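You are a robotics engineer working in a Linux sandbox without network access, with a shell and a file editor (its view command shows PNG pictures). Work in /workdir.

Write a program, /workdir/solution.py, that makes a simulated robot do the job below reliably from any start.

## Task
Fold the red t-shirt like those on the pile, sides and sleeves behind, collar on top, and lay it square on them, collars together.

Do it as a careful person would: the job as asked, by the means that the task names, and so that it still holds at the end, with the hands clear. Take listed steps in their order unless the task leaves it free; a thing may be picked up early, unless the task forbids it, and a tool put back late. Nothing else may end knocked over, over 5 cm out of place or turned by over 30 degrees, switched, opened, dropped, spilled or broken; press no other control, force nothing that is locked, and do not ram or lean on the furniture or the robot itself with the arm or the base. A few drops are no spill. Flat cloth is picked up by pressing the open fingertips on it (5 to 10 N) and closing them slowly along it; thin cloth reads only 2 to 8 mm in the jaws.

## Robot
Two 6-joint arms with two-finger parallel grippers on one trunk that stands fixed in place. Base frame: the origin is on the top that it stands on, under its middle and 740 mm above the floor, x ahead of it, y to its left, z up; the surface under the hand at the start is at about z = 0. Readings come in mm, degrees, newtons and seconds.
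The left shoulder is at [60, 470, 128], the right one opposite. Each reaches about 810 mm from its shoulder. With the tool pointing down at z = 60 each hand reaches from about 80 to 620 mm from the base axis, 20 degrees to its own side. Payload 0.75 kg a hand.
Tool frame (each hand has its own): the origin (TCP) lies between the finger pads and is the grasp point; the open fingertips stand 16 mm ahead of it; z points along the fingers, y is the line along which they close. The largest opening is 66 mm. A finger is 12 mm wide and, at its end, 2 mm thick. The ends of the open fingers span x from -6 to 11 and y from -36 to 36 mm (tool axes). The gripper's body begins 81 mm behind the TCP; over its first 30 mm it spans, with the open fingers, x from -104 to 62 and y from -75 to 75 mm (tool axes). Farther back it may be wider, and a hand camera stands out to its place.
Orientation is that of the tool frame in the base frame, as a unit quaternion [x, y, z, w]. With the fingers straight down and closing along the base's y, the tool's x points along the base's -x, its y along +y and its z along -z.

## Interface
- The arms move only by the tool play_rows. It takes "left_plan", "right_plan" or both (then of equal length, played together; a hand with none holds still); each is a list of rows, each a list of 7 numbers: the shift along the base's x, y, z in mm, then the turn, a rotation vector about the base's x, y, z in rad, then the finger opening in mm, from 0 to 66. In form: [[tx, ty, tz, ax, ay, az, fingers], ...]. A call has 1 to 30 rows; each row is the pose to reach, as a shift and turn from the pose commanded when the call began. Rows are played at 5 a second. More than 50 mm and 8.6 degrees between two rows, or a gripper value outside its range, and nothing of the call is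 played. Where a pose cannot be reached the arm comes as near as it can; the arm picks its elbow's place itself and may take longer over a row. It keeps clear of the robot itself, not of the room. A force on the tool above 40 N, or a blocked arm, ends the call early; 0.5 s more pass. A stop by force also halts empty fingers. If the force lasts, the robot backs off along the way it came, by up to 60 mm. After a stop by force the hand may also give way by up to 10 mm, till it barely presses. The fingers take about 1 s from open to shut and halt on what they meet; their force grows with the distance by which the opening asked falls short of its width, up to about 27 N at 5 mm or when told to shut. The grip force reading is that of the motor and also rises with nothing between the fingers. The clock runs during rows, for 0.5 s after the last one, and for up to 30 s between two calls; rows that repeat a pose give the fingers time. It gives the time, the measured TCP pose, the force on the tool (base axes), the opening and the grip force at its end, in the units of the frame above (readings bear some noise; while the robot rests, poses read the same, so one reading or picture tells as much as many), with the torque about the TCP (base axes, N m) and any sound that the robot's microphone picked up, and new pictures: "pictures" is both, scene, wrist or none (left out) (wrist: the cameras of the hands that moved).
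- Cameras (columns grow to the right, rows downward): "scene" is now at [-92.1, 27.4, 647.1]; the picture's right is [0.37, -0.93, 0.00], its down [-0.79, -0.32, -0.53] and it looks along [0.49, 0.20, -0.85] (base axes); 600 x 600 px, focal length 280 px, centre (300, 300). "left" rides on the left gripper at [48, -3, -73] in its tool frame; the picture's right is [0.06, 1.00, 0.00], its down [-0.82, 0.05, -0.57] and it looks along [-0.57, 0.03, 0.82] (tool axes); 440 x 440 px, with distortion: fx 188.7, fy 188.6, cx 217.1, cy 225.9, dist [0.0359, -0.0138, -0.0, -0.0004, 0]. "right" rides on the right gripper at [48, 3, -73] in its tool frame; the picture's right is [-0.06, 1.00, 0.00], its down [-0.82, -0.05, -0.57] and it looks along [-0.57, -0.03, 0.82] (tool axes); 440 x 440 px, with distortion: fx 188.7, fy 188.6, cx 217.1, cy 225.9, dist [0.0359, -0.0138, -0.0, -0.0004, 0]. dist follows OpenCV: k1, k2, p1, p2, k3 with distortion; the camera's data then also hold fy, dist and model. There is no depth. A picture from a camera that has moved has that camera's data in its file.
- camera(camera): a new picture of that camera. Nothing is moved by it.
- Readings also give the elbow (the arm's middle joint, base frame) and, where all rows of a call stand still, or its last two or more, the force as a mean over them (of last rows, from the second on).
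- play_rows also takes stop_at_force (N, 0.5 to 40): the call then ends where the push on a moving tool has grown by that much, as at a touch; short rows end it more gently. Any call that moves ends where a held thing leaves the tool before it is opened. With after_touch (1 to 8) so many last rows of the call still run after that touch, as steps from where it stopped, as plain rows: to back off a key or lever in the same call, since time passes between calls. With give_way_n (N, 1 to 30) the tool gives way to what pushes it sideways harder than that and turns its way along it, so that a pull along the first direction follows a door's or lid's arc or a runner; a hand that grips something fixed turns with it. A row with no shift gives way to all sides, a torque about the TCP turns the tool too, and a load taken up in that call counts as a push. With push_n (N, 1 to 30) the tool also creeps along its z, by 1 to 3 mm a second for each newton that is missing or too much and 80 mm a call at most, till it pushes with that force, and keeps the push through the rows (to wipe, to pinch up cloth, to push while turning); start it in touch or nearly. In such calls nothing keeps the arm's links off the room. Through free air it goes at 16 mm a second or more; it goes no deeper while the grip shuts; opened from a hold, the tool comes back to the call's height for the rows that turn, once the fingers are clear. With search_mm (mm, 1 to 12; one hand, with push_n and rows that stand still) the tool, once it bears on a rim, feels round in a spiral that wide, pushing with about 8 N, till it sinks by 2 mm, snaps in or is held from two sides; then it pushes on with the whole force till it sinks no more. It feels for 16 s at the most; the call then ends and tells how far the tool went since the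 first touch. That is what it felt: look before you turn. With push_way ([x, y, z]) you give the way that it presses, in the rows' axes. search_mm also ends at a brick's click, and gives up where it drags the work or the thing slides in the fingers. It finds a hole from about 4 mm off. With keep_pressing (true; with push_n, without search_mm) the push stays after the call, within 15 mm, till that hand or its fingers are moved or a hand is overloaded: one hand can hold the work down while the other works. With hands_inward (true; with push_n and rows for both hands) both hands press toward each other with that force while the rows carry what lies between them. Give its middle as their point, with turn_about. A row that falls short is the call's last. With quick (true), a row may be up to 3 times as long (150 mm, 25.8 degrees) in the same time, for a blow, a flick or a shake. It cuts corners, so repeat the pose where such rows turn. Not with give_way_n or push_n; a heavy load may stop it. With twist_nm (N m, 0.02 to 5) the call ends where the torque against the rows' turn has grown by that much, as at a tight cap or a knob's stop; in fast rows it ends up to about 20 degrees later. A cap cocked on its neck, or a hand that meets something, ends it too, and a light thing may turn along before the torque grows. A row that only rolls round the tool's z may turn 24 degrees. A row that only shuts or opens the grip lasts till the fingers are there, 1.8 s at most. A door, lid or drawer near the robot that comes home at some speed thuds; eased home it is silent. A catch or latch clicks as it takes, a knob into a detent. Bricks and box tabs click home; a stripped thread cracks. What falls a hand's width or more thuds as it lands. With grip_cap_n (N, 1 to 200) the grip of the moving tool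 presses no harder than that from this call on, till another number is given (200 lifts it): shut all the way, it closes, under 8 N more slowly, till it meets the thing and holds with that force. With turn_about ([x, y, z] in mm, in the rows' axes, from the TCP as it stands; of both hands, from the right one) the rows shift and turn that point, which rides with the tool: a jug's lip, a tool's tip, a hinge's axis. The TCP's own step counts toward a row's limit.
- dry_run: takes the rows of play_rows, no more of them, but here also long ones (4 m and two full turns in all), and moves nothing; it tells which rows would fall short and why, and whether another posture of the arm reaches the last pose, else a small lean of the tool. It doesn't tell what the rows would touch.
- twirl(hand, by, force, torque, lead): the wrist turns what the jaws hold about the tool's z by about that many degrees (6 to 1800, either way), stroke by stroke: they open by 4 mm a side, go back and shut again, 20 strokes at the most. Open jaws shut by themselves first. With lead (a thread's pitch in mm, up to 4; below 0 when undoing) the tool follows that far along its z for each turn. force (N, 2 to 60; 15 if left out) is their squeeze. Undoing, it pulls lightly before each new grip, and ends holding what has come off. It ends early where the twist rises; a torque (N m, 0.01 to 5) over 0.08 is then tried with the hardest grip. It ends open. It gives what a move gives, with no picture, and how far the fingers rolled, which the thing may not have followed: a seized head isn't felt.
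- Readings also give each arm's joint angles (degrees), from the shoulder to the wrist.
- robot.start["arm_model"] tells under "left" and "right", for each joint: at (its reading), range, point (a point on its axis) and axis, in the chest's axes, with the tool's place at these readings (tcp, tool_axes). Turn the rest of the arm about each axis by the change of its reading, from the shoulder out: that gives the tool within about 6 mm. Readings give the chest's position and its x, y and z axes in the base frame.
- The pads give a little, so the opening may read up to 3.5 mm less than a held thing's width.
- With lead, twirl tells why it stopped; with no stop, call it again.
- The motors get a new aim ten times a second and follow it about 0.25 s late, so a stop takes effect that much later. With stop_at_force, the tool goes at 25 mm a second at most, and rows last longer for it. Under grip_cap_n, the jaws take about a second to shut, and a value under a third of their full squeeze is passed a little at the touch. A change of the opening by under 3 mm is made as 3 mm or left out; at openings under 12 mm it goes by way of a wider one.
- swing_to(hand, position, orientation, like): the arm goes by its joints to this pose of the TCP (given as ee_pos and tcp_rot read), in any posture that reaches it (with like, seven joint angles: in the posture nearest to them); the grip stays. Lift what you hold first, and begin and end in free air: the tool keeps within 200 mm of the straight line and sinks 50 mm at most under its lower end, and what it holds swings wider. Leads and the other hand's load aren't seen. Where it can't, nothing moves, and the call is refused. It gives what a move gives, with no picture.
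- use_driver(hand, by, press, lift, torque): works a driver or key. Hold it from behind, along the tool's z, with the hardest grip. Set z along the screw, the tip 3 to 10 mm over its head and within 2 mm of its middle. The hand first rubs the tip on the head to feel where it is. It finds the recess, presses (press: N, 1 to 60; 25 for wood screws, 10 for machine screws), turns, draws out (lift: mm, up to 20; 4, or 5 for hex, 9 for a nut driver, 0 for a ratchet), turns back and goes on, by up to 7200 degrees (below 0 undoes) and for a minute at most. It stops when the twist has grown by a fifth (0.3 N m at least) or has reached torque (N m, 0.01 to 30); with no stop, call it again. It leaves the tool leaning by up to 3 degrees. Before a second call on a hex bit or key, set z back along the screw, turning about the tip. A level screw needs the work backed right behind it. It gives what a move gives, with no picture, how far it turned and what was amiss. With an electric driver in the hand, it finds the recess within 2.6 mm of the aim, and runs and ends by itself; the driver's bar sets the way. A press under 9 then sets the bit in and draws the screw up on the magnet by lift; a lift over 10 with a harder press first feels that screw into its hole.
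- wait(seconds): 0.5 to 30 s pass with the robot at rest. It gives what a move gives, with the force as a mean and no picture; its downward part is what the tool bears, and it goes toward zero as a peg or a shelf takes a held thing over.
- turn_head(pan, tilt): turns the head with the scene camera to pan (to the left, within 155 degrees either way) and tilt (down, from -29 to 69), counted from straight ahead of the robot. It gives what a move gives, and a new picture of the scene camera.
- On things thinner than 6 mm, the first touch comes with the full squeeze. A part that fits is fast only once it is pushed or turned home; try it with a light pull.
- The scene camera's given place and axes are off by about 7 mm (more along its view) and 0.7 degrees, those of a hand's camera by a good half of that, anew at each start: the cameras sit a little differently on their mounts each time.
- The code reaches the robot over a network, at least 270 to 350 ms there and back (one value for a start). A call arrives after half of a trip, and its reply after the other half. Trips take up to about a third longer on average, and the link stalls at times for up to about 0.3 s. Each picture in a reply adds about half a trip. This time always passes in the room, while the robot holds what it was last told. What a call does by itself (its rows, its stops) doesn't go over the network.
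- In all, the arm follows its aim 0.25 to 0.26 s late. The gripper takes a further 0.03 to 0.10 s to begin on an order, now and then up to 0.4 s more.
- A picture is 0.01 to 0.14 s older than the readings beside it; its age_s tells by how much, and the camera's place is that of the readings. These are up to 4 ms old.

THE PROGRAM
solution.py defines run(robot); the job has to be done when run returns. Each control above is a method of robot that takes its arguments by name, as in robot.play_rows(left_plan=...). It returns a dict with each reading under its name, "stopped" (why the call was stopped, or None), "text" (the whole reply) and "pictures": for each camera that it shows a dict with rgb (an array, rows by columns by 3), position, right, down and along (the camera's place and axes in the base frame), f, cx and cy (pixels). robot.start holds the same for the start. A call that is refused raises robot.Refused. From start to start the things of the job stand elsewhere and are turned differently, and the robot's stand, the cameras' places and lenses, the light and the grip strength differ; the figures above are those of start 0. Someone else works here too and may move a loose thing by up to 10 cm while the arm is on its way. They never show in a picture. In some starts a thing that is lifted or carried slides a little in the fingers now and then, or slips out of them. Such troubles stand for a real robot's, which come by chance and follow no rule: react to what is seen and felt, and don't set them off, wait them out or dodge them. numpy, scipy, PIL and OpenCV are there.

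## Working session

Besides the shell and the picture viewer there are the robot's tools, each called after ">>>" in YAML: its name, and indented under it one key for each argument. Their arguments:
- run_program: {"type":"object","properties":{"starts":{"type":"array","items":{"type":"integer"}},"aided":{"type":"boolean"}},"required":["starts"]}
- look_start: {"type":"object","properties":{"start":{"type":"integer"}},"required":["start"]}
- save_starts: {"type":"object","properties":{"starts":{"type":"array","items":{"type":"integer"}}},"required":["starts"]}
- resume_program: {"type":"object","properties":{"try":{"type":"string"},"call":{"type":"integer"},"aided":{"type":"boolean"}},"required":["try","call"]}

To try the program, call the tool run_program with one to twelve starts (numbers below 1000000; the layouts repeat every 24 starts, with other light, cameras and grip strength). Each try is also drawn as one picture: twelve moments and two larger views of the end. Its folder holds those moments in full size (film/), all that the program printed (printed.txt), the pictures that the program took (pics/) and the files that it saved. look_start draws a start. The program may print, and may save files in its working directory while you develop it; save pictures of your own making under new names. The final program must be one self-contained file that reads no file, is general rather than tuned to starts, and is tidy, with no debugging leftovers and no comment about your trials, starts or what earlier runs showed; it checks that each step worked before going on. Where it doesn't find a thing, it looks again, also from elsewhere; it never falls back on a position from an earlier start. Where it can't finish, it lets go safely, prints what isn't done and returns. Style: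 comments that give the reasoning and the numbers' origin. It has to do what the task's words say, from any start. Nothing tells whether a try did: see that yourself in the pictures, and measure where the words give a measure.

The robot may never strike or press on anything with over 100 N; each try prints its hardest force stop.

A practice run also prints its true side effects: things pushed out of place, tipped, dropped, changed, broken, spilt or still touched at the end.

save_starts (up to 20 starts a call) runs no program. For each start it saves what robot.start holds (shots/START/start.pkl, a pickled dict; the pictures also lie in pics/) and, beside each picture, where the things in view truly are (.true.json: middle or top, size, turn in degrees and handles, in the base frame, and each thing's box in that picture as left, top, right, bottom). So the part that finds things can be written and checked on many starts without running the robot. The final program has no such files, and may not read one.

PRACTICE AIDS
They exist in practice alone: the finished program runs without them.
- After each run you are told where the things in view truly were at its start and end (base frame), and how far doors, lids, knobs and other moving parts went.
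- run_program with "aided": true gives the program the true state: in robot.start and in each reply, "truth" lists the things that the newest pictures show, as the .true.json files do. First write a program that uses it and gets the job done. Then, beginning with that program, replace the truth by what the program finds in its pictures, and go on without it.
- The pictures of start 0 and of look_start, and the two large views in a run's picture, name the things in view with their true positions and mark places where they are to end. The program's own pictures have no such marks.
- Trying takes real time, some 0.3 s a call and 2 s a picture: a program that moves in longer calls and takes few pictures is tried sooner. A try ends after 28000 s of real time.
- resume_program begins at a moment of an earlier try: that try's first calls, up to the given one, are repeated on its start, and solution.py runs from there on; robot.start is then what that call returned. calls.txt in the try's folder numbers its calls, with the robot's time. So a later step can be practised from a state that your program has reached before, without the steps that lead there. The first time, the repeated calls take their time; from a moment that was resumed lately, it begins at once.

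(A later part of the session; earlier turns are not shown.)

```bash
cd /workdir; cat src/e_skills.py src/y_debug.py src/z_exp.py
```

```text
# ---------------------------------------------------------------- seeing and taking hold

HEAD = dict(pan=15, tilt=55)   # shows the table from the left arm's foot to the pile
OTHER_HEAD_POSES = (15, 55), (-20, 62), (50, 58), (10, 69)
PARKED = {LEFT: (250, 590, 210), RIGHT: (230, -430, 210)}   # out of the head camera's way
TRAVEL_HEIGHT = 125   # over the heap, the pile and the bowl
HOVER = 40            # near enough to aim, far enough to see round the fingers
PRESS = 6             # N
# The least that the jaws read on a pleat of one ply, of front and back, and of these with a flap.
ONE_PLY, TWO_PLIES, FOUR_PLIES = 1.4, 2.65, 3.5
USUAL_BEARING = {LEFT: -45, RIGHT: 65}   # from the arms' feet to the middle of the table


class Grip:
    """A place to pinch. The jaws close along `closing`, give or take `slack` degrees.
    `line` is the way in the cloth that will run from the right hand to the left, along
    `heading`. The cloth lies `thick` on a `floor`. `width` is how much of its edge is used
    to find the place again. If the jaws read under `least`, a new try goes farther `inward`.
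    Of the two yaws that close the same way, one `facing` the given heading is preferred."""

    def __init__(self, spot, closing, line, inward, slack=20, gap=40, floor=0, thick=6, width=45, heading=90,
                 least=0, facing=None):
        self.spot, self.closing, self.slack, self.gap = np.array(spot, float), closing, slack, gap
        self.inward, self.floor, self.thick, self.width, self.least = way(inward), floor, thick, width, least
        self.facing = np.zeros(2) if facing is None else way(facing)
        self.turn = wrap(heading - line)
        self.line = heading - self.turn

    @classmethod
    def on(cls, corner, hand, floor=0):
        inward = azimuth(corner.inward)
        inset = 45 if floor else 18   # on the pile, no fingertip may go down beside the shirt
        return cls(corner.point + inset * corner.inward, inward, inward + 90 + 90 * SIDE[hand], inward,
                   slack=48, gap=48, floor=floor, thick=16 if floor else 6, width=35)


class Worker:
    """Looks, pinches and lets go. Places are as the head camera sees them."""

    def __init__(self, robot):
        self.robot, self.arms = robot, Arms(robot)
        self.table = None
        self.sightings = []
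        self.twist = {}   # each hand's yaw less the heading of the line between the holds

    @property
    def pile(self):
        return self.arms.room.pile

    def picture(self, name='scene'):
        pictures = self.arms.reply.get('pictures') or {}
        return pictures.get(name) or self.robot.camera(camera=name)['pictures'][name]

    def look(self, height=3.0):
        return View(self.picture(), height, self.table)

    def look_for(self, what, find):
        """What `find` makes of a picture; the head turns elsewhere till it makes something."""
        found = find(self.picture())
        if not found:
            for pan, tilt in OTHER_HEAD_POSES:
                found = found or find(self.robot.turn_head(pan=pan, tilt=tilt)['pictures']['scene'])
            self.arms.reply = self.robot.turn_head(**HEAD)
        if not found:
            raise Setback(what + ' is nowhere to be seen')
        return found

    def survey(self):
        self.arms.reply = self.robot.turn_head(**HEAD)
        self.table = Table(View(self.picture()))
        self.arms.room.wall = self.table.far
        self.stand_back()
        self.arms.room.pile = self.look_for('the pile', lambda camera: find_pile(camera, self.table, 5))
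        log('table', self.table.near, self.table.far, 'pile', self.pile.origin.round(), round(self.pile.angle))

    def from_pile(self, spot):
        return -cv2.pointPolygonTest(self.pile.place(FOLDED).astype(np.float32), tuple(map(float, spot[:2])), True)

    def shift(self, hand, spot):
        """Arm and head camera disagree by up to 25 mm. This is what the hands' cameras have
        shown of that so far, carried over to spot: a share common to both arms, a share of
        each arm, and one that changes over the table."""
        def alike(hand_a, a, hand_b, b):
            return 80 + (hand_a == hand_b) * (50 + 70 * math.exp(-(dist(a, b) / 260) ** 2 / 2))
        if not self.sightings:
            return np.zeros(2)
        among = [[alike(*a[:2], *b[:2]) for b in self.sightings] for a in self.sightings]
        weights = np.linalg.solve(among + 12 * np.eye(len(among)), [alike(hand, spot, *s[:2]) for s in self.sightings])
        return weights @ [s[2] for s in self.sightings]

    def aim(self, hand, spot, z):
        return at(np.asarray(spot)[:2] + self.shift(hand, spot), z)

    def place_of(self, hand):
        tip = self.arms.pose(hand).tip
        return at(tip[:2] - self.shift(hand, tip), tip[2])

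    def span(self):
        return float(np.linalg.norm(self.place_of(LEFT) - self.place_of(RIGHT)))

    def pinch_poses(self, hand, grip):
        """The poses for a grip, each with its drawback, best first. Both fingertips must
        meet the cloth together, so the hand leans about the line of closing and barely along it."""
        if grip.floor == 0 and self.from_pile(grip.spot) < 35:
            return []
        tip = self.aim(hand, grip.spot, grip.floor)
        heading = bearing(hand, tip)
        swings = np.array([[about, along] for about in range(-56, 57, 7) for along in (-12, -6, 0, 6, 12)])
        found = []
        for turn in np.linspace(-grip.slack, grip.slack, 3 + 2 * int(grip.slack / 12)):
            for side in (90, -90):
                yaw = heading + wrap(grip.closing + turn + side - heading)
                rolls = abs(yaw - heading), abs(yaw + grip.turn - USUAL_BEARING[hand])
                if max(rolls) > MAX_ROLL:
                    continue
                leans = swings @ [way(yaw), way(yaw + 90)]
                margins = Pose(hand, tip, yaw).margins(leans, self.arms.room)
                for (about, along), lean, spare, clear in zip(swings, leans, *margins):
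                    if spare > 0 and clear > LEAST_ROOM:
                        drawback = (0.6 * abs(turn) + 0.7 * abs(about) + 0.01 * about ** 2 + 0.5 * along ** 2 + 2 * max(0, 30 - clear)
                                    + 0.05 * rolls[0] + 0.15 * rolls[1] + 0.5 * max(0, rolls[1] - 115)
                                    - 10 * grip.facing @ way(yaw))
                        found.append((drawback, Pose(hand, tip, yaw, lean, grip.gap)))
        return sorted(found, key=lambda pair: pair[0])

    def choose_poses(self, grips):
        """The best poses for the grips in which the hands keep clear of each other."""
        options = [self.pinch_poses(h, grips[h])[:260] if h in grips else [(0, self.arms.pose(h))] for h in HANDS]
        if not all(options):
            return None
        left, right = (np.array([pose.balls() for _, pose in found]) for found in options)
        gaps = lambda z: (norms(left[:, None, :, None] - right[None, :, None] + [0, 0, z]) - BALL_PAIRS).min((2, 3))
        drawbacks = np.add.outer(*([drawback for drawback, _ in found] for found in options))
        drawbacks += 5 * np.maximum(0, HANDS_APART - 4 - np.minimum(gaps(HOVER), gaps(-HOVER)))   # one pinches first
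        drawbacks[gaps(0) < HANDS_APART] = np.inf
        best = np.unravel_index(np.argmin(drawbacks), drawbacks.shape)
        return {h: found[k][1] for h, found, k in zip(HANDS, options, best) if h in grips} if drawbacks[best] < np.inf else None

    def travel(self, poses, pictures=None):
        """Up, round the arms' feet and down to the poses."""
        high = max([TRAVEL_HEIGHT] + [p.tip[2] for p in poses.values()])
        up = {h: to(by=[0, 0, max(0, TRAVEL_HEIGHT - self.arms.pose(h).tip[2])]) for h in poses}
        over = {h: to_pose(p.moved([0, 0, high - p.tip[2]])) for h, p in poses.items()}
        return self.arms.move(Leg(up), Leg(over, 600, swing=True), Leg({h: to_pose(p) for h, p in poses.items()}, 400),
                              pictures=pictures)

    def approach(self, poses, pictures=None):
        if not self.travel(poses, pictures):
            raise Setback('the way to the cloth was not free')

    def park(self, *hands, pictures=None):
        for _ in range(2):
            if self.travel({h: Pose(h, PARKED[h], bearing(h, PARKED[h]), gap=48) for h in hands}, pictures):
                break

    def stand_back(self):
        """Parks the empty hands, and sees whether the pile is still where it was."""
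        self.park(*HANDS, pictures='scene')
        self.arms.room.pile = self.pile_now(2.5)

    def pile_now(self, max_error):
        """With its collar hidden the pile fits either way round, so a large turn is not believed."""
        pile = find_pile(self.picture(), self.table, max_error)
        return pile if pile and not (self.pile and abs(wrap(pile.angle - self.pile.angle)) > 60) else self.pile

    def pinch(self, view, grips, tries=3):
        """Pinches the cloth of the view with each hand that has a grip, one after the other."""
        poses = self.choose_poses(grips)
        if not poses:
            log('no poses', {h: (g.spot.round().tolist(), round(g.closing), round(g.turn), round(self.from_pile(g.spot)), sorted({round(p.yaw) for _, p in self.pinch_poses(h, g)})) for h, g in grips.items()})
            raise Setback('the hands cannot reach the cloth')
        hover = lambda hand: poses[hand].moved([0, 0, HOVER + grips[hand].thick - 6])
        self.approach({h: hover(h) for h in grips}, 'wrist')
        for hand, grip in grips.items():
            for again in range(tries):
                if again:
                    self.let_go(hand)
                    # The fingers are 100 mm long; they swing inward and the hand stays clear of the other.
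                    grip.spot += 7 * grip.inward
                    poses[hand] = poses[hand].moved(at(7 * grip.inward, 0), 4 * grip.inward)
                    self.arms.move(Leg({hand: to_pose(hover(hand))}, 150), Leg(), pictures='wrist')
                self.press_and_shut(view, grip, poses[hand], PRESS + 1.5 * again)
                if self.arms.holds(hand) and self.arms.thickness(hand) > grip.least:
                    break
            if not self.arms.holds(hand):
                raise Setback('the fingers shut on nothing')
            self.twist[hand] = poses[hand].yaw - grip.line

    def press_and_shut(self, view, grip, pose, force):
        hand = pose.hand
        close = View(self.picture(hand), grip.floor + grip.thick / 2, self.table)
        shift = register(view, close, grip.spot, self.shift(hand, grip.spot), grip.width)
        log('pinch', hand, grip.spot.round(), 'closing', round(grip.closing), 'yaw', round(pose.yaw), pose.lean.round(), 'guess', self.shift(hand, grip.spot).round(), 'shift', None if shift is None else shift.round())
        snap_pinch(view, close, grip, pose, shift)
        if shift is None:
            raise Setback('the cloth is not where it was seen')
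        self.sightings.append((hand, grip.spot.copy(), shift))
        above = lambda z: Leg({hand: to(at(grip.spot + shift, grip.floor + grip.thick / 2 + z), pose.yaw, pose.lean, grip.gap)})
        # The last millimetres are left to the creep of push_n, so that the tips land softly.
        self.arms.move(above(26), above(17), above(11), Leg(rows=6), Leg({hand: to(gap=0)}), Leg(),
                       push_n=force, push_way=[0, 0, -1])
        state(self, 'pinched', hand)

    def let_go(self, *hands):
        """A leaning hand opens without its lower finger sinking, and draws back along
        the fingers, so that it does not scoop the cloth up again."""
        gap = 36
        turns = {h: self.arms.pose(h).rotation() for h in hands}
        self.arms.move(Leg({h: to(by=[0, 0, gap / 2 * abs(turn.apply([0, 1, 0])[2])], gap=gap) for h, turn in turns.items()}),
                       Leg({h: to(by=turn.apply([0, 0, -55])) for h, turn in turns.items()}, 160))

    def put_down(self):
        """After a setback: lowers what still hangs to the free middle of the table, and lets go."""
        carriers = [h for h in HANDS if self.arms.holds(h) and self.place_of(h)[2] > 110]
        self.let_go(*(h for h in HANDS if h not in carriers[:1]))
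        for hand in carriers[:1]:
            self.park(OTHER[hand])
            self.arms.move(Leg({hand: to([300, 110, 470])}, 250), Leg({hand: to([330, 220, 70])}, 250))
            self.let_go(hand)
        self.stand_back()

    def check_hold(self, *hands):
        if not all(self.arms.holds(h) for h in hands):
            raise Setback('the cloth slipped out')

    def carry(self, *legs, pictures=None):
        """A move with the cloth in both hands."""
        if not self.arms.move(*legs, pictures=pictures):
            raise Setback('the hands were held up')
        self.check_hold(LEFT, RIGHT)

    def both(self, middle, heading, span, z, tilt=0):
        """Goals for the hands as the ends of a line that runs from the right one to the left.
        The fingers tilt toward the line's right (ahead, if it runs along y), as far as the hands
        then keep off each other."""
        for share in (1, 0.6, 0.2):
            goals = {h: to(self.aim(h, np.asarray(middle)[:2] + SIDE[h] * span / 2 * way(heading), height),
                           heading + self.twist[h], share * tilt * way(heading - 90))
                     for h, height in zip(HANDS, np.broadcast_to(z, 2))}
            row = {h: self.arms.goal_pose(self.arms.pose(h), goals[h]) for h in HANDS}
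            if hands_gap(kept_clear(row, self.arms.room)) >= HANDS_APART:
                break
        return goals

    def line(self):
        """The middle and the heading of the line between the hands."""
        left, right = (self.place_of(h)[:2] for h in HANDS)
        return (left + right) / 2, 90 + wrap(azimuth(left - right) - 90)


import json, time
LOG, T0, JOB, KEY, VARIANT, SNAPS = [], time.time(), None, 0, {}, [0]
def log(*a):
    line = ' '.join(str(x) for x in a)
    if JOB: line = '%5.1f #%d ' % (JOB.arms.reply['time_s'], JOB.calls) + line
    LOG.append(line)
    if JOB:
        with open('log.txt', 'a') as f: f.write(line + '\n')
def log_extent(mask, frame, axis, marks):
    out = []
    for m in marks:
        try: out.append(extent(mask, frame, axis, [m])[0])
        except Setback: out.append([np.nan] * 2)
    return np.array(out).T.tolist()
def V(name, default):
    return VARIANT.get(name, default)
def state(job, tag, *hands):
    r = job.arms.reply
    t = [t for t in r.get('truth') or [] if t['name'].startswith('red')]
    log(tag, 'real %.0f' % (time.time() - T0), *['%s %s F%s w%s/%s' % (h[0], job.place_of(h).round(), np.round(r[h + '_force']), r[h + '_grip_width'], r[h + '_finger_force']) for h in hands],
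        *([np.array(t[0]['own_corners']).astype(int).tolist(), t[0]['neck'], t[0]['top_z']] if t and tag.split()[0] not in ('pinched',) else []))
    t = [t for t in r.get('truth') or [] if t['name'].startswith('folded blue')]
    if t:
        now = np.r_[t[0]['centre'][:2], t[0]['yaw']]
        if PILES and np.abs(now - PILES[-1]).max() > 1.5: log('PILE MOVED', now - PILES[-1], 'at', tag)
        PILES.append(now)
PILES = []
def log_truth(job):
    for t in job.arms.reply.get('truth') or []:
        if t['name'].startswith(('red', 'folded')): log('TRUTH', json.dumps(t))
def _save(tag, im):
    SNAPS[0] += 1
    if JOB: cv2.imwrite('snap_%03d_%s.jpg' % (SNAPS[0], tag), np.ascontiguousarray(im[:, :, ::-1]), [cv2.IMWRITE_JPEG_QUALITY, 92])
def _draw(view, poly=None, dots=()):
    im = np.clip(view.rgb ** 0.8 * 200, 0, 255).astype(np.uint8); im[~view.seen] = 0
    if poly is not None:
        for p in resample(poly, 10): cv2.circle(im, tuple(int(v) for v in to_cell(p).round()), 0, (0, 255, 0), 1)
    for p in dots: cv2.circle(im, tuple(int(v) for v in to_cell(p).round()), 2, (0, 255, 255), -1)
    return im
def _crop(im, x1, x0, y1, y0):
    a, b = to_cell([x1, y1]).astype(int), to_cell([x0, y0]).astype(int)
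    return im[max(a[1], 0):b[1], max(a[0], 0):b[0]]
def snap(tag, view, poly=None, dots=(), box=(620, 20, 540, -200), around=None):
    if around is not None: box = (around[0] + 160, around[0] - 160, around[1] + 160, around[1] - 160)
    _save(tag, _crop(_draw(view, poly, dots), *box))
def snap_wrist(job):
    _save('wrist', job.robot.camera(camera='right')['pictures']['right']['rgb'])
def snap_raw(tag, camera):
    _save('raw' + tag, camera['rgb'][90:480, 110:520])
def snap_pinch(view, close, grip, pose, shift):
    ends = lambda c: [c + s * grip.gap / 2 * way(pose.yaw + 90) for s in (-1, 1)]
    cut = lambda im, c: cv2.getRectSubPix(im, (110, 110), tuple(float(v) for v in to_cell(c)))
    c = grip.spot + (0 if shift is None else shift)
    _save('pinch' + pose.hand[0], np.vstack([cut(_draw(view, dots=ends(grip.spot)), grip.spot), cut(_draw(close, dots=ends(c)), c)]))
class Counted:
    def __init__(s, robot, job): s.robot, s.job, s.start, s.Refused = robot, job, robot.start, robot.Refused
    def __getattr__(s, name):
        def call(**kw):
            if s.job.arms.reply['time_s'] > globals().get('HARD_STOP', 1e9): raise TimeoutError
            r = getattr(s.robot, name)(**kw); s.job.calls += 1
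            with open('texts.txt', 'a') as f: f.write('--- %d %s\n%s\n' % (s.job.calls, name, '\n'.join(l for l in r['text'].split('\n') if not l.startswith(('left_', 'right_', 'chest', 'head', 'time_s')))[:600]))
            return r
        return call
def setup(job):
    global JOB, KEY
    JOB = job; job.calls = 0
    job.robot = job.arms.robot = Counted(job.robot, job)
    t = [t for t in job.robot.start.get('truth') or [] if t['name'].startswith('red')]
    if t:
        n = min(range(24), key=lambda n: dist(HEAPS[n], t[0]['centre']))
        KEY = ORDER.index(n) if n in ORDER else n
        log('layout', n, 'key', KEY)
ORDER = [1, 3, 6, 8, 11, 12, 13, 14, 16, 17, 19, 21]
HEAPS = [[222, 184], [90, 149], [51, 211], [169, 197], [93, 211], [141, 243], [129, 221], [105, 160], [74, 167], [22, 209], [144, 50], [174, 90], [120, 107], [56, 166], [110, 143], [112, 170], [15, 179], [243, 183], [92, 149], [81, 205], [12, 156], [101, 155], [152, 136], [85, 159]]


MAX_ATTEMPTS, HARD_STOP = 5, 235


def run(robot):
    job = Folder(robot)
    setup(job)
    job.survey()
    try:
        for attempt in range(MAX_ATTEMPTS):
            key = KEY + attempt
            VARIANT.update(globals().get('FORCE', {}))
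            log('ATTEMPT', attempt, VARIANT)
            try:
                job.fold()
                log('DONE'); print('done', job.arms.reply['time_s'], attempt, end='; ')
                return
            except Setback as why:
                log('SETBACK', why)
                print(why, round(job.arms.reply['time_s']), end='; ')
                if 'FINAL' in VARIANT or any('final size' in l for l in LOG): return
                job.put_down()
    except TimeoutError:
        print('time')
```

```bash
cd /workdir; cat src/f_spread.py
```

```text
# ---------------------------------------------------------------- spreading the shirt

def best_corners(view):
    """The likeliest true corners of the shirt. A cuff shows as a straight 100 mm between two
    corners; its upper one is the sharper and has the longer edge beside it."""
    found = corners(view)
    ranked = []
    for before, corner, after in zip(found[-1:] + found[:-1], found, found[1:] + found[:1]):
        score = min(corner.bend, 90) + 0.3 * min(*corner.sides, 60)
        for mate, side in ((before, 0), (after, 1)):
            span = dist(corner.point, mate.point)
            if 84 < span < 112 and corner.sides[side] > 0.85 * span and min(corner.bend, mate.bend) > 50:
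                score += 60 + 0.2 * min(corner.sides[1 - side], 50)
        ranked.append((score, corner))
    return [corner for _, corner in sorted(ranked, key=lambda pair: -pair[0])]


def find_top(view, sides):
    """The best fit of the collar and one shoulder with its sleeve: its error, side and frame."""
    fits = []
    for side in sides:
        matcher = Matcher(view.cloth, view.known, (SHIRT_TOP * [1, side])[::side])
        frame = matcher.search()
        if frame:
            fits.append((matcher.cost(frame), side, frame))
    error, side, frame = min(fits, key=lambda fit: fit[0], default=(Matcher.FAR, 0, None))
    if frame: log('top', frame.origin.round(), round(frame.angle), side, round(error, 1)); snap('top', view, frame.place(SHIRT_TOP * [1, side]))
    return error, side, frame


def find_hem(view):
    """The frame of the hem if it lies open on the near side, else None."""
    matcher = Matcher(view.cloth, view.known, SHIRT_HEM)
    frame = matcher.search(max_angle=35)
    if frame: log('hem', frame.origin.round(), round(frame.angle), round(matcher.cost(frame), 1)); snap('hem', view, frame.place(SHIRT_HEM))
    # A wavy hem fits within 4.3 mm; other edges do that only when they lie at a slant.
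    return frame if frame and abs(frame.angle) < 35 and matcher.cost(frame) + abs(frame.angle) / 25 < 4.5 else None


def shows_print(view, frame):
    """Whether half of the sun on the chest (3000 mm^2 and more) shows where it belongs."""
    return (view.yellow & (norms(GRID - frame.place(PRINT)) < 60)).sum() * CELL ** 2 > 1500


def sleeve_tip(frame, side):
    return Corner(frame.place(SLEEVE_TIP * [1, side]), np.array([0.23, -0.97 * side]) @ frame.axes)


def far_tips(view, held):
    """How far the shirt trails from where it is held, and the corners at that end, best first.
    Of a cuff's two corners, the sleeve's tip tends to lie farther from the robot."""
    edge = outline(view.cloth)
    if not len(edge):
        raise Setback('the shirt is out of sight')
    end = edge[np.argmax(norms(edge - held))]
    curled = Corner(end, unit(held - end))   # a tip that has curled up shows no corner
    tips = [c for c in corners(view) if dist(c.point, held) > dist(end, held) - 80] + [curled]
    tips.sort(key=lambda c: 25 * (c is curled) - dist(c.point, held) - 0.25 * c.point[0])
    log('tips', round(dist(end, held)), [round(dist(c.point, held)) for c in tips]); snap('trail', view, dots=[tips[0].point])
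    return dist(end, held), tips


def beside_left_foot(x):
    """How far left the left hand can work at this x: 195 mm from its arm's foot."""
    return SHOULDER[LEFT][1] - math.sqrt(max(0, 195 ** 2 - (x - SHOULDER[LEFT][0]) ** 2))


# The first side is held at the ends of its crease, a little outside it, as the fold rolls in.
HEM_HOLD, SHOULDER_HOLD = np.array([LENGTH - 18, -HEM_CREASE - 2]), np.array([50, -SHOULDER_CREASE - 2])
SURE_FIT = 2.9     # mean error of an outline; crumpled cloth fits no better than 3.2 mm
SLEEVE_SPAN = 435  # the holds on the sleeves' tips are 458 mm apart, less what the pinches gather
FULL_TRAIL = 380   # sleeve to sleeve is 494 mm, of which 400 and more show behind the hand


class Spreader(Worker):
    def __init__(self, robot):
        super().__init__(robot)
        self.failed_starts = 0
        self.crease_error = {LEFT: 0, RIGHT: 0}   # how far inside its aim each hand's end of the crease came out

    def take_first(self, view, hand, found, tries=2, floor=0):
        """Pinches the first of these corners that the hand can reach, and gives that corner."""
        for corner in found:
            grips = {hand: Grip.on(corner, hand, floor)}
            if self.choose_poses(grips):
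                self.pinch(view, grips, tries)
                return corner
        raise Setback('no corner of the shirt is within reach')

    def take_any_corner(self):
        """Gives the left hand a corner. The shirt will come out chest down if that is the sleeve
        that a wearer's right arm goes through; tells whether it is known to be the other one."""
        def with_corners(camera):
            view = View(camera, table=self.table)
            return view if corners(view) else None
        view, floor = self.look_for('the red shirt', with_corners), 0
        if self.from_pile(GRID[view.cloth].mean(0)) < 0:
            view, floor = View(view.camera, PILE_HEIGHT + 15, self.table), PILE_HEIGHT
        found, wrong_sleeve = best_corners(view), None
        error, side, top = find_top(view, (1, -1))
        if error < SURE_FIT:
            found.insert(0, sleeve_tip(top, side))
            wrong_sleeve = found[0] if (side == 1) == shows_print(view, top) else None
        # After a pinch that failed, the next corner gets its turn.
        first = self.failed_starts % max(1, len(found))
        self.failed_starts += 1
        snap('corner', view, dots=[found[first].point], box=(620, -150, 540, -380))
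        taken = self.take_first(view, LEFT, found[first:] + found[:first], 1, floor)
        self.failed_starts = 0
        return taken is wrong_sleeve

    def trail(self):
        """Hangs the shirt from the left hand, so that it untangles, and trails it out over the table."""
        pile = self.pile.place(FOLDED).max(0)
        x, y = max(310, min(self.table.far - 200, pile[0] + 60)), max(-20, pile[1] + 30)
        yaw = wrap(self.twist[LEFT] + 90, 180) - 55
        for tries_left in (1, 0):
            # Near its foot the arm reads its own speeding up as a force, so the swing starts gently.
            done = self.arms.move(Leg({LEFT: to(by=[0, 0, max(0, 135 - self.place_of(LEFT)[2])])}, 250),
                                  Leg({LEFT: to([260, 220, 440], yaw + 30)}, 280, ease=True, swing=True),
                                  Leg({LEFT: to([x, y, 560], yaw)}, 300), Leg(rows=2),
                                  Leg({LEFT: to([x, y + 25, 460])}, 200),
                                  Leg({LEFT: to([(2 * x + 275) / 3, y + 170, 420], yaw + 20)}, 300),
                                  Leg({LEFT: to([(x + 550) / 3, 380, 250])}, 300),
                                  Leg({LEFT: to([275, 480, 130])}, 250), pictures='scene')
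            state(self, 'trailed', LEFT)
            self.check_hold(LEFT)
            if done:
                break
            if not tries_left:
                raise Setback('the hand was held up')
        self.twist[LEFT] = -90

    def take_two_tips(self, change_over):
        """Whatever the shirt hangs by, a sleeve or a corner of the hem hangs lowest. The left hand
        changes over to that till the shirt trails at full length; then the right takes the tip."""
        for tries_left in (3, 2, 1, 0):
            self.trail()
            view, held = self.look(), self.place_of(LEFT)[:2]
            length, tips = far_tips(view, held)
            if not tries_left or not change_over and length > FULL_TRAIL:
                return self.take_first(view, RIGHT, tips)
            self.let_go(LEFT)
            self.stand_back()
            view = self.look()
            self.take_first(view, LEFT, far_tips(view, held)[1])
            change_over = False

    def hang(self, middle, span, heading=90, height=400):
        """Lifts the line between the hands and brings it there."""
        here, first = self.line()
        slack = min(span, self.span()) - 10
        self.carry(Leg(self.both(here, first, slack, [max(self.place_of(h)[2] + 40, 150) for h in HANDS]), 200),
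                   Leg(self.both((2 * here + middle) / 3, (2 * first + heading) / 3, slack, 330), 280, taut=True),
                   Leg(self.both(middle, heading, span, height), 220, taut=True), Leg(rows=2))

    def lay_away(self, span):
        """Lays the hanging shirt down away from the robot, so that its lowest part lies near."""
        y = np.clip(self.pile.place(FOLDED)[:, 1].max() + 215, 135, 200)
        near = 190 + max(0, y - 160)
        far = min(near + 275, self.table.far - 65)
        self.hang(np.array([near, y]), span)
        self.carry(Leg(self.both([near, y], 90, span, 345), 150), Leg(self.both([far - 25, y], 90, span, 120), 250),
                   Leg(self.both([far, y], 90, span, 80), 150), pictures='scene')
        state(self, 'away %.0f' % span, LEFT, RIGHT)

    def lay_toward(self, span):
        """Lays it down toward the robot. The right hand stays well above the pile."""
        far = min(self.table.far - 60, 530)
        near = np.clip(self.table.far - 390, 130, 210)
        y = beside_left_foot(near) - span / 2
        self.hang(np.array([far - 30, y]), span)
        self.carry(Leg(self.both([far, y], 90, span, 350), 150), Leg(self.both([near + 30, y], 90, span, [80, 115]), 250),
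                   Leg(self.both([near, y], 90, span, [40, 85]), 150), pictures='scene')
        state(self, 'toward %.0f' % span, LEFT, RIGHT)

    def free_sleeve(self, view):
        """The tip of a sleeve that has hung down between the hands, or None, and whether that is
        sure. It lies nearest the robot. A cuff is 100 mm wide; the hem's corners have longer sides."""
        error, side, top = find_top(view, (1, -1))
        if error < SURE_FIT:
            return sleeve_tip(top, side), True
        free = [c for c in corners(view) if min(dist(c.point, self.place_of(h)) for h in HANDS) > 120]
        lowest = min(free, key=lambda c: c.point[0], default=None)
        log('cuff', lowest and (lowest.point.round(), lowest.sides))
        return lowest if lowest and min(lowest.sides) < 118 else None, False

    def open_hem(self):
        """Lays the shirt out till it has hung by both sleeves; then its hem lies open. Else the
        nearer hand changes over to the free sleeve. Gives no hem if the shirt is tangled."""
        span = self.span() + 35
        for tries_left in (3, 2, 1, 0):
            self.lay_away(min(span, SLEEVE_SPAN))
            view = self.look()
            hem = find_hem(view)
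            if hem:
                return view, hem
            tip, sure = self.free_sleeve(view)
            if not (tip and tries_left):
                break
            hand = min(HANDS, key=lambda h: dist(self.place_of(h), tip.point))
            if not self.pinch_poses(hand, Grip.on(tip, hand)):
                break
            self.let_go(hand)
            self.take_first(view, hand, [tip])
            span = SLEEVE_SPAN if sure else self.span() + 45
        return view, None

    def open_top(self):
        """Held by a sleeve and the hem's other end, the shirt lays its free shoulder out flat.
        A twisted sleeve keeps the collar folded, so the left wrist tries other turns."""
        twist = self.twist[LEFT]
        for span, turn in ((SLEEVE_SPAN - 10, 0), (SLEEVE_SPAN, 120), (SLEEVE_SPAN, -120)):
            self.twist[LEFT] = twist + turn
            self.lay_toward(span)
            view = self.look()
            error, _, top = find_top(view, [1])
            if error < SURE_FIT or error < 4.5 and shows_print(view, top):
                return view, top
        raise Setback('the collar did not come to lie open')

    def take_crease(self, view, hand, spot, axis, skew=0):
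        """Moves the hand's hold to an end of the crease; axis runs from hem to collar."""
        self.let_go(hand)
        inward = axis + 180 * (hand == LEFT)
        spot = spot - self.crease_error[hand] * way(axis + 90)
        self.pinch(view, {hand: Grip(spot, axis + 90 + skew, axis, inward, width=65, least=TWO_PLIES)})

    def spread(self):
        """From any heap to a hold by both ends of one side's crease, pinched from the chest's side."""
        change_over, tangles = self.take_any_corner(), 0
        for _ in range(5):
            self.take_two_tips(change_over)
            view, hem = self.open_hem()
            # A tangle falls out when the shirt hangs from one hand; if not, then from another corner.
            tangles += not hem
            change_over = not hem and tangles % 2 == 0
            if not hem:
                log('TANGLED')
                self.let_go(RIGHT)
                self.park(RIGHT)
                continue
            self.take_crease(view, RIGHT, hem.place([LENGTH - HEM_HOLD[0], HEM_HOLD[1]]), hem.angle)
            view, top = self.open_top()
            if shows_print(view, top):
                # The jaws follow the shoulder's slope, so that both tips are well on the cloth.
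                return self.take_crease(view, LEFT, top.place(SHOULDER_HOLD * MIRROR), top.angle + 180, skew=-12)
            # With the other sleeve in the left hand it will come out the other way up.
            log('WRONG WAY UP')
            self.let_go(LEFT, RIGHT)
            self.stand_back()
            self.take_first(self.look(), LEFT, [sleeve_tip(top, 1)])
        raise Setback('the shirt did not open')
```

```bash
cd /workdir; cat src/c_vision.py src/d_shapes.py; ls dev tools; cat tools/finals.py tools/story.sh tools/snaps.py tools/endpics.py
```

```text
# ---------------------------------------------------------------- pictures

# Pictures are laid flat on a grid over the table: ahead is up, left is left.
CELL = 2.0
GRID_X, GRID_Y = np.meshgrid(np.arange(720, -220, -CELL), np.arange(780, -480, -CELL), indexing='ij')
GRID = np.stack([GRID_X, GRID_Y], -1)


def to_cell(p):
    """[x, y] to [column, row]."""
    return (GRID[0, 0] - np.asarray(p, float)[..., :2])[..., ::-1] / CELL


def from_cell(c):
    return GRID[0, 0] - CELL * np.asarray(c, float)[..., ::-1]


def sample(grid, p):
    cell = to_cell(p)
    return ndimage.map_coordinates(grid, [cell[..., 1], cell[..., 0]], order=1, mode='nearest', output=np.float32)


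def disc(size):
    return cv2.getStructuringElement(cv2.MORPH_ELLIPSE, (int(size) | 1,) * 2)


def morph(mask, operation, mm):
    return cv2.morphologyEx(mask.astype(np.uint8), operation, disc(mm / CELL)) > 0


def depth_inside(mask):
    """Signed distance to the mask's edge, positive inside."""
    measure = lambda m: np.minimum(cv2.distanceTransform(m.astype(np.uint8), cv2.DIST_L2, 5), 999)
    return CELL * np.where(mask, measure(mask) - 0.5, 0.5 - measure(~mask))


def paint(polygon):
    mask = np.zeros(GRID_X.shape, np.uint8)
    cv2.fillPoly(mask, [np.round(16 * to_cell(polygon)).astype(np.int32)], 1, shift=4)
    return mask > 0


def blobs(mask, least_area=0):
    """The mask's connected parts, largest first."""
    _, labels, stats, _ = cv2.connectedComponentsWithStats(mask.astype(np.uint8))
    order = 1 + np.argsort(-stats[1:, cv2.CC_STAT_AREA])
    return [labels == k for k in order if stats[k, cv2.CC_STAT_AREA] * CELL ** 2 >= least_area]


def project(camera, points):
    """Pixels of points, and how far before the lens these lie."""
    ray = points - np.asarray(camera['position'], float)
    depth = ray @ np.asarray(camera['along'], float)
    xy = np.stack([ray @ np.asarray(camera[k], float) for k in ('right', 'down')], -1)
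    xy /= np.maximum(depth, 1e-3)[..., None]
    if camera.get('dist') is not None:
        r2 = np.minimum((xy ** 2).sum(-1), 2.5)
        xy *= (1 + camera['dist'][0] * r2 + camera['dist'][1] * r2 ** 2)[..., None]
    return camera['f'] * xy + [camera['cx'], camera['cy']], depth


class View:
    """A picture as if all in it lay at one height, sorted by colour."""

    def __init__(self, camera, height=3.0, table=None):
        self.camera, self.table = camera, table
        pixel, depth = project(camera, np.dstack([GRID, np.full(GRID_X.shape, height)]))
        rows, columns = camera['rgb'].shape[:2]
        self.seen = (depth > 20) & (pixel > 1).all(-1) & (pixel < [columns - 2, rows - 2]).all(-1)
        pixel = np.clip(pixel, -9, 9999).astype(np.float32)
        rgb = cv2.GaussianBlur(camera['rgb'], (0, 0), 0.6)
        rgb = cv2.remap(rgb, pixel[..., 0], pixel[..., 1], cv2.INTER_LINEAR).astype(np.float32) + 3
        on_table = self.seen & (table.mask if table else (np.abs(GRID_X - 220) < 250) & (np.abs(GRID_Y) < 400))
        # Seen at a low angle the cloth shines pale, so only what lies below the camera counts.
        below = norms(GRID - camera['position'][:2]) < 1.6 * (camera['position'][2] - height)
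        # Glare that burns out half of the picture leaves the cloth pale; a steep curve makes up for it.
        glare = (camera['rgb'].min(-1) > 250).mean() > 0.5
        self.rgb = (rgb / self.white(rgb[on_table & below], rgb[on_table])) ** (4 if glare else 1)
        red, green, blue = np.moveaxis(self.rgb, -1, 0)
        self.bright = self.rgb.max(-1)
        self.vivid = 1 - self.rgb.min(-1) / self.bright
        # The shirt's red is 0.6 short of green and blue; half of that marks its edge.
        warm = self.seen & (blue < 0.69 * red) & (self.bright > 0.12)
        self.red = warm & (green < 0.69 * red)
        self.yellow = warm & ~self.red & (blue < 0.72 * green) & (green < 1.05 * red) & (self.bright > 0.4)
        self.blue = self.seen & (blue > 1.5 * red) & (blue > 1.12 * green) & (self.bright > 0.2)
        if glare:   # the print burns out to a hole, and the pile to turquoise
            self.yellow = ndimage.binary_fill_holes(self.red) & ~self.red
            self.blue = self.seen & (blue > 1.25 * red) & (self.bright > 0.2)
        self.cloth = self.find_cloth(table.mask) if table else None
        # The black arms may hide cloth; the thin shadow round the cloth does not.
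        dark = morph((self.bright < 0.42) & (self.vivid < 0.45) & ~warm, cv2.MORPH_OPEN, 14)
        self.known = self.seen & ~morph(dark, cv2.MORPH_DILATE, 10)

    @staticmethod
    def white(*samples):
        """The bare table's colour, which takes out the light's and the camera's cast."""
        for colours in samples:
            pale = colours[(colours.min(-1) > 0.62 * colours.max(-1)) & (colours.min(-1) > 70)]
            if len(pale) > 200:
                level = pale.min(-1)
                return np.median(pale[level >= 0.75 * np.percentile(level, 97)], axis=0)
        return np.full(3, 200, np.float32)

    def find_cloth(self, table):
        both = morph((self.red | self.yellow) & table, cv2.MORPH_CLOSE, 6)
        cloth = np.zeros_like(both)
        for blob in blobs(both, 150):
            if (blob & self.red).sum() > 0.3 * blob.sum():   # the print is yellow, but so is the soap
                cloth |= blob
        for hole in blobs(ndimage.binary_fill_holes(cloth) & ~cloth):
            if hole.sum() * CELL ** 2 < 1500:
                cloth |= hole
        return cloth


class Table:
    """The table's near and far edges, which run along y; the wall stands at the far one."""

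    def __init__(self, view):
        columns = (GRID_Y[0] > -200) & (GRID_Y[0] < 420)
        xs = GRID_X[:, 0]
        pale = np.where(view.seen & (view.vivid < 0.25), view.bright, 0)[:, columns]
        level = np.percentile(pale, 75, axis=1)
        far = np.median(np.where(view.seen, view.rgb[..., 2], 0)[:, columns], axis=1)
        step = np.roll(far, -3) - np.roll(far, 3)
        self.far = float(xs[np.argmax(np.where((xs > 420) & (xs < 708), step, -1))])
        bare = xs[(xs < 0) & (level < 0.45)]
        self.near = float(bare.max() if len(bare) else xs.min())
        self.mask = (GRID_X > self.near + 8) & (GRID_X < self.far + 25)


def outline(mask):
    """The edge of the mask's largest part, as points 2 mm apart, anticlockwise."""
    contours = cv2.findContours(mask.astype(np.uint8), cv2.RETR_EXTERNAL, cv2.CHAIN_APPROX_NONE)[0]
    if not contours:
        return np.zeros((0, 2))
    points = from_cell(max(contours, key=cv2.contourArea)[:, 0])
    points = ndimage.gaussian_filter1d(points, 1.0, axis=0, mode='wrap')
    if cv2.contourArea(points.astype(np.float32), oriented=True) < 0:
        points = points[::-1]
    return resample(np.vstack([points, points[:1]]), 2)


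def resample(line, step):
    line = np.asarray(line, float)
    run = np.r_[0, np.cumsum(np.linalg.norm(np.diff(line, axis=0), axis=1))]
    marks = np.arange(0, run[-1], step)
    return np.stack([np.interp(marks, run, line[:, k]) for k in (0, 1)], -1)


class Corner:
    def __init__(self, point, inward, bend=90, sides=(0, 0)):
        self.point, self.inward, self.bend, self.sides = point, inward, bend, sides


def corners(view, span=20, least_bend=40):
    """Where the cloth's edge bends outward, with the lengths of straight edge to each side."""
    edge = outline(view.cloth)
    k = span // 2
    if len(edge) < 6 * k:
        return []
    back, ahead = edge - np.roll(edge, k, 0), np.roll(edge, -k, 0) - edge
    bend = np.degrees(np.arctan2(back[:, 0] * ahead[:, 1] - back[:, 1] * ahead[:, 0], (back * ahead).sum(1)))
    clear = ndimage.minimum_filter1d(sample(view.known, edge) > 0.5, k + 1, mode='wrap')
    peaks = (bend == ndimage.maximum_filter1d(bend, 2 * k + 1, mode='wrap')) & (bend > least_bend) & clear

    def straight(i, sense):
        side = edge[(i + sense * np.arange(2, 100)) % len(edge)]
        for n in range(6, len(side)):
            along = unit(side[n] - side[0])
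            if np.abs((side[:n] - side[0]) @ [-along[1], along[0]]).max() > 4 + 0.06 * n:
                break
        return 2 * n

    return [Corner(edge[i], unit(unit(ahead[i]) - unit(back[i])), bend[i], (straight(i, -1), straight(i, 1)))
            for i in np.flatnonzero(peaks)]


# ---------------------------------------------------------------- shapes

# The flat shirt, measured in pictures: [down from the neck's corners, across from the middle].
NECK, SHOULDER_SEAM, SLEEVE_TIP, CUFF_END, ARMPIT, HEM_CORNER = (
    np.array(p, float) for p in ([0, 53], [44, 137], [111, 247], [196, 195], [185, 163], [437, 155]))
PRINT = np.array([114., 0])   # the yellow sun on the chest
LENGTH = HEM_CORNER[0]
MIRROR = np.array([1, -1])
COLLAR = [[12, 0], [9, 30], NECK, [11, 64]]


def both_sides(half):
    """A symmetric outline, anticlockwise, from its half that starts at the neck's middle."""
    half = np.array(half, float)
    return np.vstack([half[::-1], half[1:] * MIRROR])


SHIRT = both_sides([*COLLAR, SHOULDER_SEAM, SLEEVE_TIP, CUFF_END, ARMPIT, HEM_CORNER, [LENGTH + 3, 0]])
SHIRT_TOP = np.array([(SLEEVE_TIP + 2 * CUFF_END) / 3, SLEEVE_TIP, SHOULDER_SEAM, *COLLAR[::-1], *MIRROR * np.array(COLLAR[1:])])
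# The pile's half width is 90 mm, and a fold spreads by 6 mm when the shirt is turned over. The
# side folds close in toward the hem, so that it hides under the top half with its loose flaps.
SHOULDER_CREASE, HEM_CREASE = 84, 71
# The lower body, seen from the middle of the hem.
SHIRT_HEM = both_sides([[0, 0], [3, 155], [130, 159]])
# Collar, open side and hem of a shirt whose other side is folded in.
OPEN_SIDE = np.array([[LENGTH + 2, -45], [LENGTH + 3, 0], HEM_CORNER, ARMPIT, CUFF_END, SLEEVE_TIP, SHOULDER_SEAM,
                      *COLLAR[::-1], [9, -30], [2, -46]], float)
ONE_SIDE_IN = np.vstack([OPEN_SIDE, [[24, -SHOULDER_CREASE], [LENGTH, -HEM_CREASE], OPEN_SIDE[0]]])
STRIP = both_sides([*COLLAR, [18, SHOULDER_CREASE - 4], [28, SHOULDER_CREASE], [LENGTH - 2, HEM_CREASE], [LENGTH, 0]])
FOLDED_LENGTH, FOLDED_WIDTH = 217, 178
FOLDED = both_sides([*COLLAR, [18, 84], [28, 89], [205, 86], [214, 74], [FOLDED_LENGTH, 0]])


class Frame:
    """Where a shape lies: the middle between the neck's corners, and the way to the hem."""

    def __init__(self, origin, angle):
        self.origin, self.angle = np.array(origin, float), wrap(angle)
        self.axes = np.array([way(angle), way(angle + 90)])

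    def place(self, p):
        return self.origin + np.asarray(p, float) @ self.axes

    def local(self, p):
        return (np.asarray(p, float)[..., :2] - self.origin) @ self.axes.T


class Matcher:
    """Fits an outline to the edge of a mask; hidden stretches count as half right."""
    FAR = 12.0

    def __init__(self, mask, known, shape):
        self.depth, self.known, self.mask = depth_inside(mask), known.astype(np.float32), mask
        self.points = resample(shape, 8)
        along = np.gradient(self.points, axis=0)
        self.inward = along[:, ::-1] * [-1, 1] / np.linalg.norm(along, axis=1)[:, None]

    def errors(self, frame):
        points, inner = frame.place(self.points), frame.place(self.points + 10 * self.inward)
        error = np.maximum(np.abs(sample(self.depth, points)), 6 - sample(self.depth, inner))
        return np.minimum(error, self.FAR), sample(self.known, points) > 0.5

    def cost(self, frame):
        error, seen = self.errors(frame)
        return float(np.where(seen, error, self.FAR / 2).mean())

    def polish(self, frame):
        middle = self.points.mean(0)
        pivot = frame.place(middle)

        def moved(x):
            turned = Frame(pivot + x[:2], frame.angle + x[2] / 2.5)
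            return Frame(turned.place(-middle), turned.angle)
        best = optimize.minimize(lambda x: self.cost(moved(x)), np.zeros(3), method='Nelder-Mead',
                                 options=dict(initial_simplex=np.vstack([np.zeros(3), 9 * np.eye(3)]) - 2,
                                              xatol=0.3, fatol=0.01, maxfev=150))
        return moved(best.x)

    def search(self, max_angle=180):
        """Tries the shape's origin at each place of the edge and polishes the likeliest."""
        edge = outline(self.mask)
        if len(edge) < 100:
            return None
        across = np.roll(edge, 30, 0) - np.roll(edge, -30, 0)
        sunk = self.points[np.argmin(np.abs(self.points[:, 1]) + self.points[:, 0]), 0]
        guesses = [Frame(edge[i] - sunk * way(azimuth(across[i]) - 90), azimuth(across[i]) - 90 + turn)
                   for i in range(0, len(edge), 4) for turn in (-9, 0, 9)]
        guesses = sorted((f for f in guesses if abs(f.angle) <= max_angle), key=self.cost)
        return min(map(self.polish, guesses[:8]), key=self.cost, default=None)


def extent(mask, frame, axis, marks):
    """From where to where the mask reaches along one of the frame's axes, at marks on the other."""
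    run = np.arange(-300, 520, 1.0)
    points = np.stack(np.broadcast_arrays(run, np.array(marks, float)[:, None])[::1 - 2 * axis], -1)
    inside = sample(mask, frame.place(points)) > 0.5
    if not inside.any(1).all():
        raise Setback('the shirt is not in the shape that it should have')
    return np.array([run[row][[0, -1]] for row in inside])


PILE_HEIGHT = 40   # two folded shirts


def find_pile(camera, table, max_error):
    """The frame of the pile's top shirt, or None."""
    view = View(camera, PILE_HEIGHT, table)
    fits = []
    for blob in blobs(morph(view.blue & table.mask, cv2.MORPH_CLOSE, 8), 15000):
        hidden = ~view.known | morph(view.cloth, cv2.MORPH_DILATE, 10)
        matcher = Matcher(blob, ~hidden | morph(blob, cv2.MORPH_ERODE, 10), FOLDED)
        frame = matcher.search()
        if frame:
            fits.append((matcher.cost(frame), frame))
    error, frame = min(fits, key=lambda fit: fit[0], default=(Matcher.FAR, None))
    return frame if error < max_error else None


def register(scene, close, spot, guess, width=45, reach=44):
    """By how much the cloth round spot lies shifted in a hand's view, or None."""
    signed = lambda view: np.where(view.cloth, 1, np.where(view.known, -1, 0)).astype(np.float32)
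    half, slack = int(2.2 * width / CELL), int(reach / CELL)
    cut = lambda grid, p, n: cv2.getRectSubPix(grid, (2 * n + 1,) * 2, tuple(float(v) for v in to_cell(p)))
    bell = np.exp(-(np.arange(-half, half + 1) * CELL / width) ** 2 / 2)
    weight = np.outer(bell, bell).astype(np.float32)
    patch, field = cut(signed(scene), spot, half) * weight, cut(signed(close), spot + guess, half + slack)
    overlap = cv2.matchTemplate(np.abs(field), np.abs(patch), cv2.TM_CCORR)
    agree = cv2.matchTemplate(field, patch, cv2.TM_CCORR) / np.maximum(overlap, 0.15 * weight.sum())
    steps = np.arange(-slack, slack + 1) * CELL
    # Along a straight edge nothing tells; there the guess holds.
    score = agree - 0.05 * (steps[:, None] ** 2 + steps[None] ** 2) / 30 ** 2
    row, column = np.unravel_index(np.argmax(score), score.shape)
    if agree[row, column] < 0.7:
        return None
    return guess - np.array([steps[row], steps[column]])


dev:
base0.py
base1.py
ds_11.pkl
ds_12.pkl
ds_14.pkl
ds_15.pkl
exp1.py
exp2.py
exp3.py
src_008
src_010
src_011
src_012
src_014
src_015
src_016
src_017
src_022
vis1.py

tools:
build.sh
dataset.py
ds_hem.py
ds_policy.py
ds_span.py
endpics.py
ends.py
finals.py
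handbox.py
laid.py
lib.py
lib2.py
mock.py
mockall.py
mont.py
montage_starts.py
neck.py
opens.py
pincherr.py
pinchstats.py
seqs.py
snaps.py
story.sh
tops.py
# usage: finals.py RUN : the true corners and neck of each final in the pile's true frame (down, across)
import re,sys,glob,json,numpy as np,math
def way(a): return np.array([math.cos(math.radians(a)),math.sin(math.radians(a))])
for d in sorted(glob.glob('/workdir/runs/%03d_start*'%int(sys.argv[1])),key=lambda d:int(d.split('start')[1])):
    red=None
    for l in open(d+'/log.txt'):
        if 'placed' in l: placed=l
        if 'final size' in l: print('       ',l[l.find('final'):].strip())
        if 'TRUTH' not in l: continue
        t=json.loads(l[l.find('{'):])
        if t['name'].startswith('red'): red=t
        elif 'blue' in t['name'] and red:
            a=t['yaw']-90; ax=np.array([way(a),way(a+90)]); loc=lambda p:((np.array(p)[...,:2]-t['centre'][:2])@ax.T).round().astype(int)
            c=loc(red['corners']); c=c[np.lexsort((c[:,1],c[:,0]>0))]
            print(d.split('start')[1].rjust(4),l.split()[0],'corners',c.tolist(),'centre',loc(red['centre']),'neck',loc(red['neck']),'top',red['top_z'],'pile',t['centre'][:2],round(a)%360); red=None
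#!/bin/bash
for d in $(ls -d /workdir/runs/$1_start* | sort -t t -k4 -n); do echo "== ${d##*start}: $(grep -E 'ATTEMPT|tips|SETBACK| hem | top |WRONG|TANGLED|cuff|final size|stopped|no poses|REFUSED' $d/log.txt | sed -E 's/^ *([0-9]+)[0-9.]* #[0-9]+ ATTEMPT ([0-9]).*/\n  @\1 A\2/; s/^ *[0-9.]+ #[0-9]+ //; s/\[[^]]*\. [^]]*\] -?[0-9]+ //; s/final size.*/FINAL/; s/(tips [0-9]+).*/\1/; s/cuff \(array\([^)]*\), /cuff /; s/(stopped).*(left the tool|limit at [0-9]+ N).*/STOP \2/' | tr '\n' ';' | sed 's/;;/\n/g' | cut -c1-700)"; done
# usage: snaps.py run tag[,nth] ... : tiles the debug snapshots; one row per start unless -c is given
import argparse,re
exec(open('/workdir/tools/lib2.py').read())
ap=argparse.ArgumentParser(); ap.add_argument('run',type=int); ap.add_argument('tags',nargs='+'); ap.add_argument('-s',default=''); ap.add_argument('-c',type=int,default=0)
ap.add_argument('-k',type=float,default=1); ap.add_argument('-o',default='out/a.png'); ap.add_argument('-p',action='store_true')
a=ap.parse_args(); ims=[]
for d in runs(a.run):
    if a.s and str(num(d)) not in a.s.split(','): continue
    for tag in a.tags:
        t,_,n=tag.partition(','); fs=sorted(f for f in glob.glob(d+'/snap_*.jpg') if re.fullmatch(t,os.path.basename(f)[9:-4]))
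        if n: fs=fs[int(n):][:1]
        for f in fs: ims.append(label(cv2.imread(f)[:,:,::-1].copy(),f'{num(d)} {os.path.basename(f)[5:-4].lstrip("0")}',0.42))
        if not fs and a.p: ims.append(np.zeros((10,10,3),np.uint8))
tile(ims,a.c or 4,a.o,a.k)
# usage: endpics.py RUN[,RUN] [starts] : the head camera's picture of each final, enlarged
import re
exec(open('/workdir/tools/lib2.py').read())
ims=[]
for k in sys.argv[1].split(','):
  for d in runs(int(k)):
    if len(sys.argv)>2 and str(num(d)) not in sys.argv[2].split(','): continue
    L=open(d+'/log.txt').read()
    m=re.search(r'see the shirt on the pile \[\s*(\S+)\s+(\S+)\s*\] (\S+)',L)
    if not m: continue
    fr=Frame([float(m[1]),float(m[2])],float(m[3])); found=None
    for f in sorted(glob.glob(d+'/pics/*_scene.json')):
        c=load(f[:-5]); u=project(c,at(fr.place([108,0]),60))[0]
        im=cv2.getRectSubPix(c['rgb'],(150,150),tuple(map(float,u))); p=im[45:105,45:105].astype(float)
        sun=((p[...,2]<0.8*p[...,1])&(p[...,1]>0.8*p[...,0])&(p[...,0]>120)).sum(); dark=(im.max(-1)<60).mean()
        if sun>250 and (found is None or dark<found[0]-0.002): found=dark,im
        elif found is not None and sun<250: break
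    if found:
        im=found[1]; im=np.clip((im/np.percentile(im,97))**0.9*250,0,255).astype(np.uint8)
        ims.append(label(cv2.resize(im,None,fx=2.7,fy=2.7,interpolation=cv2.INTER_CUBIC),'%s/%d'%(k,num(d))))
tile(ims,4,'/workdir/out/a.png')
```

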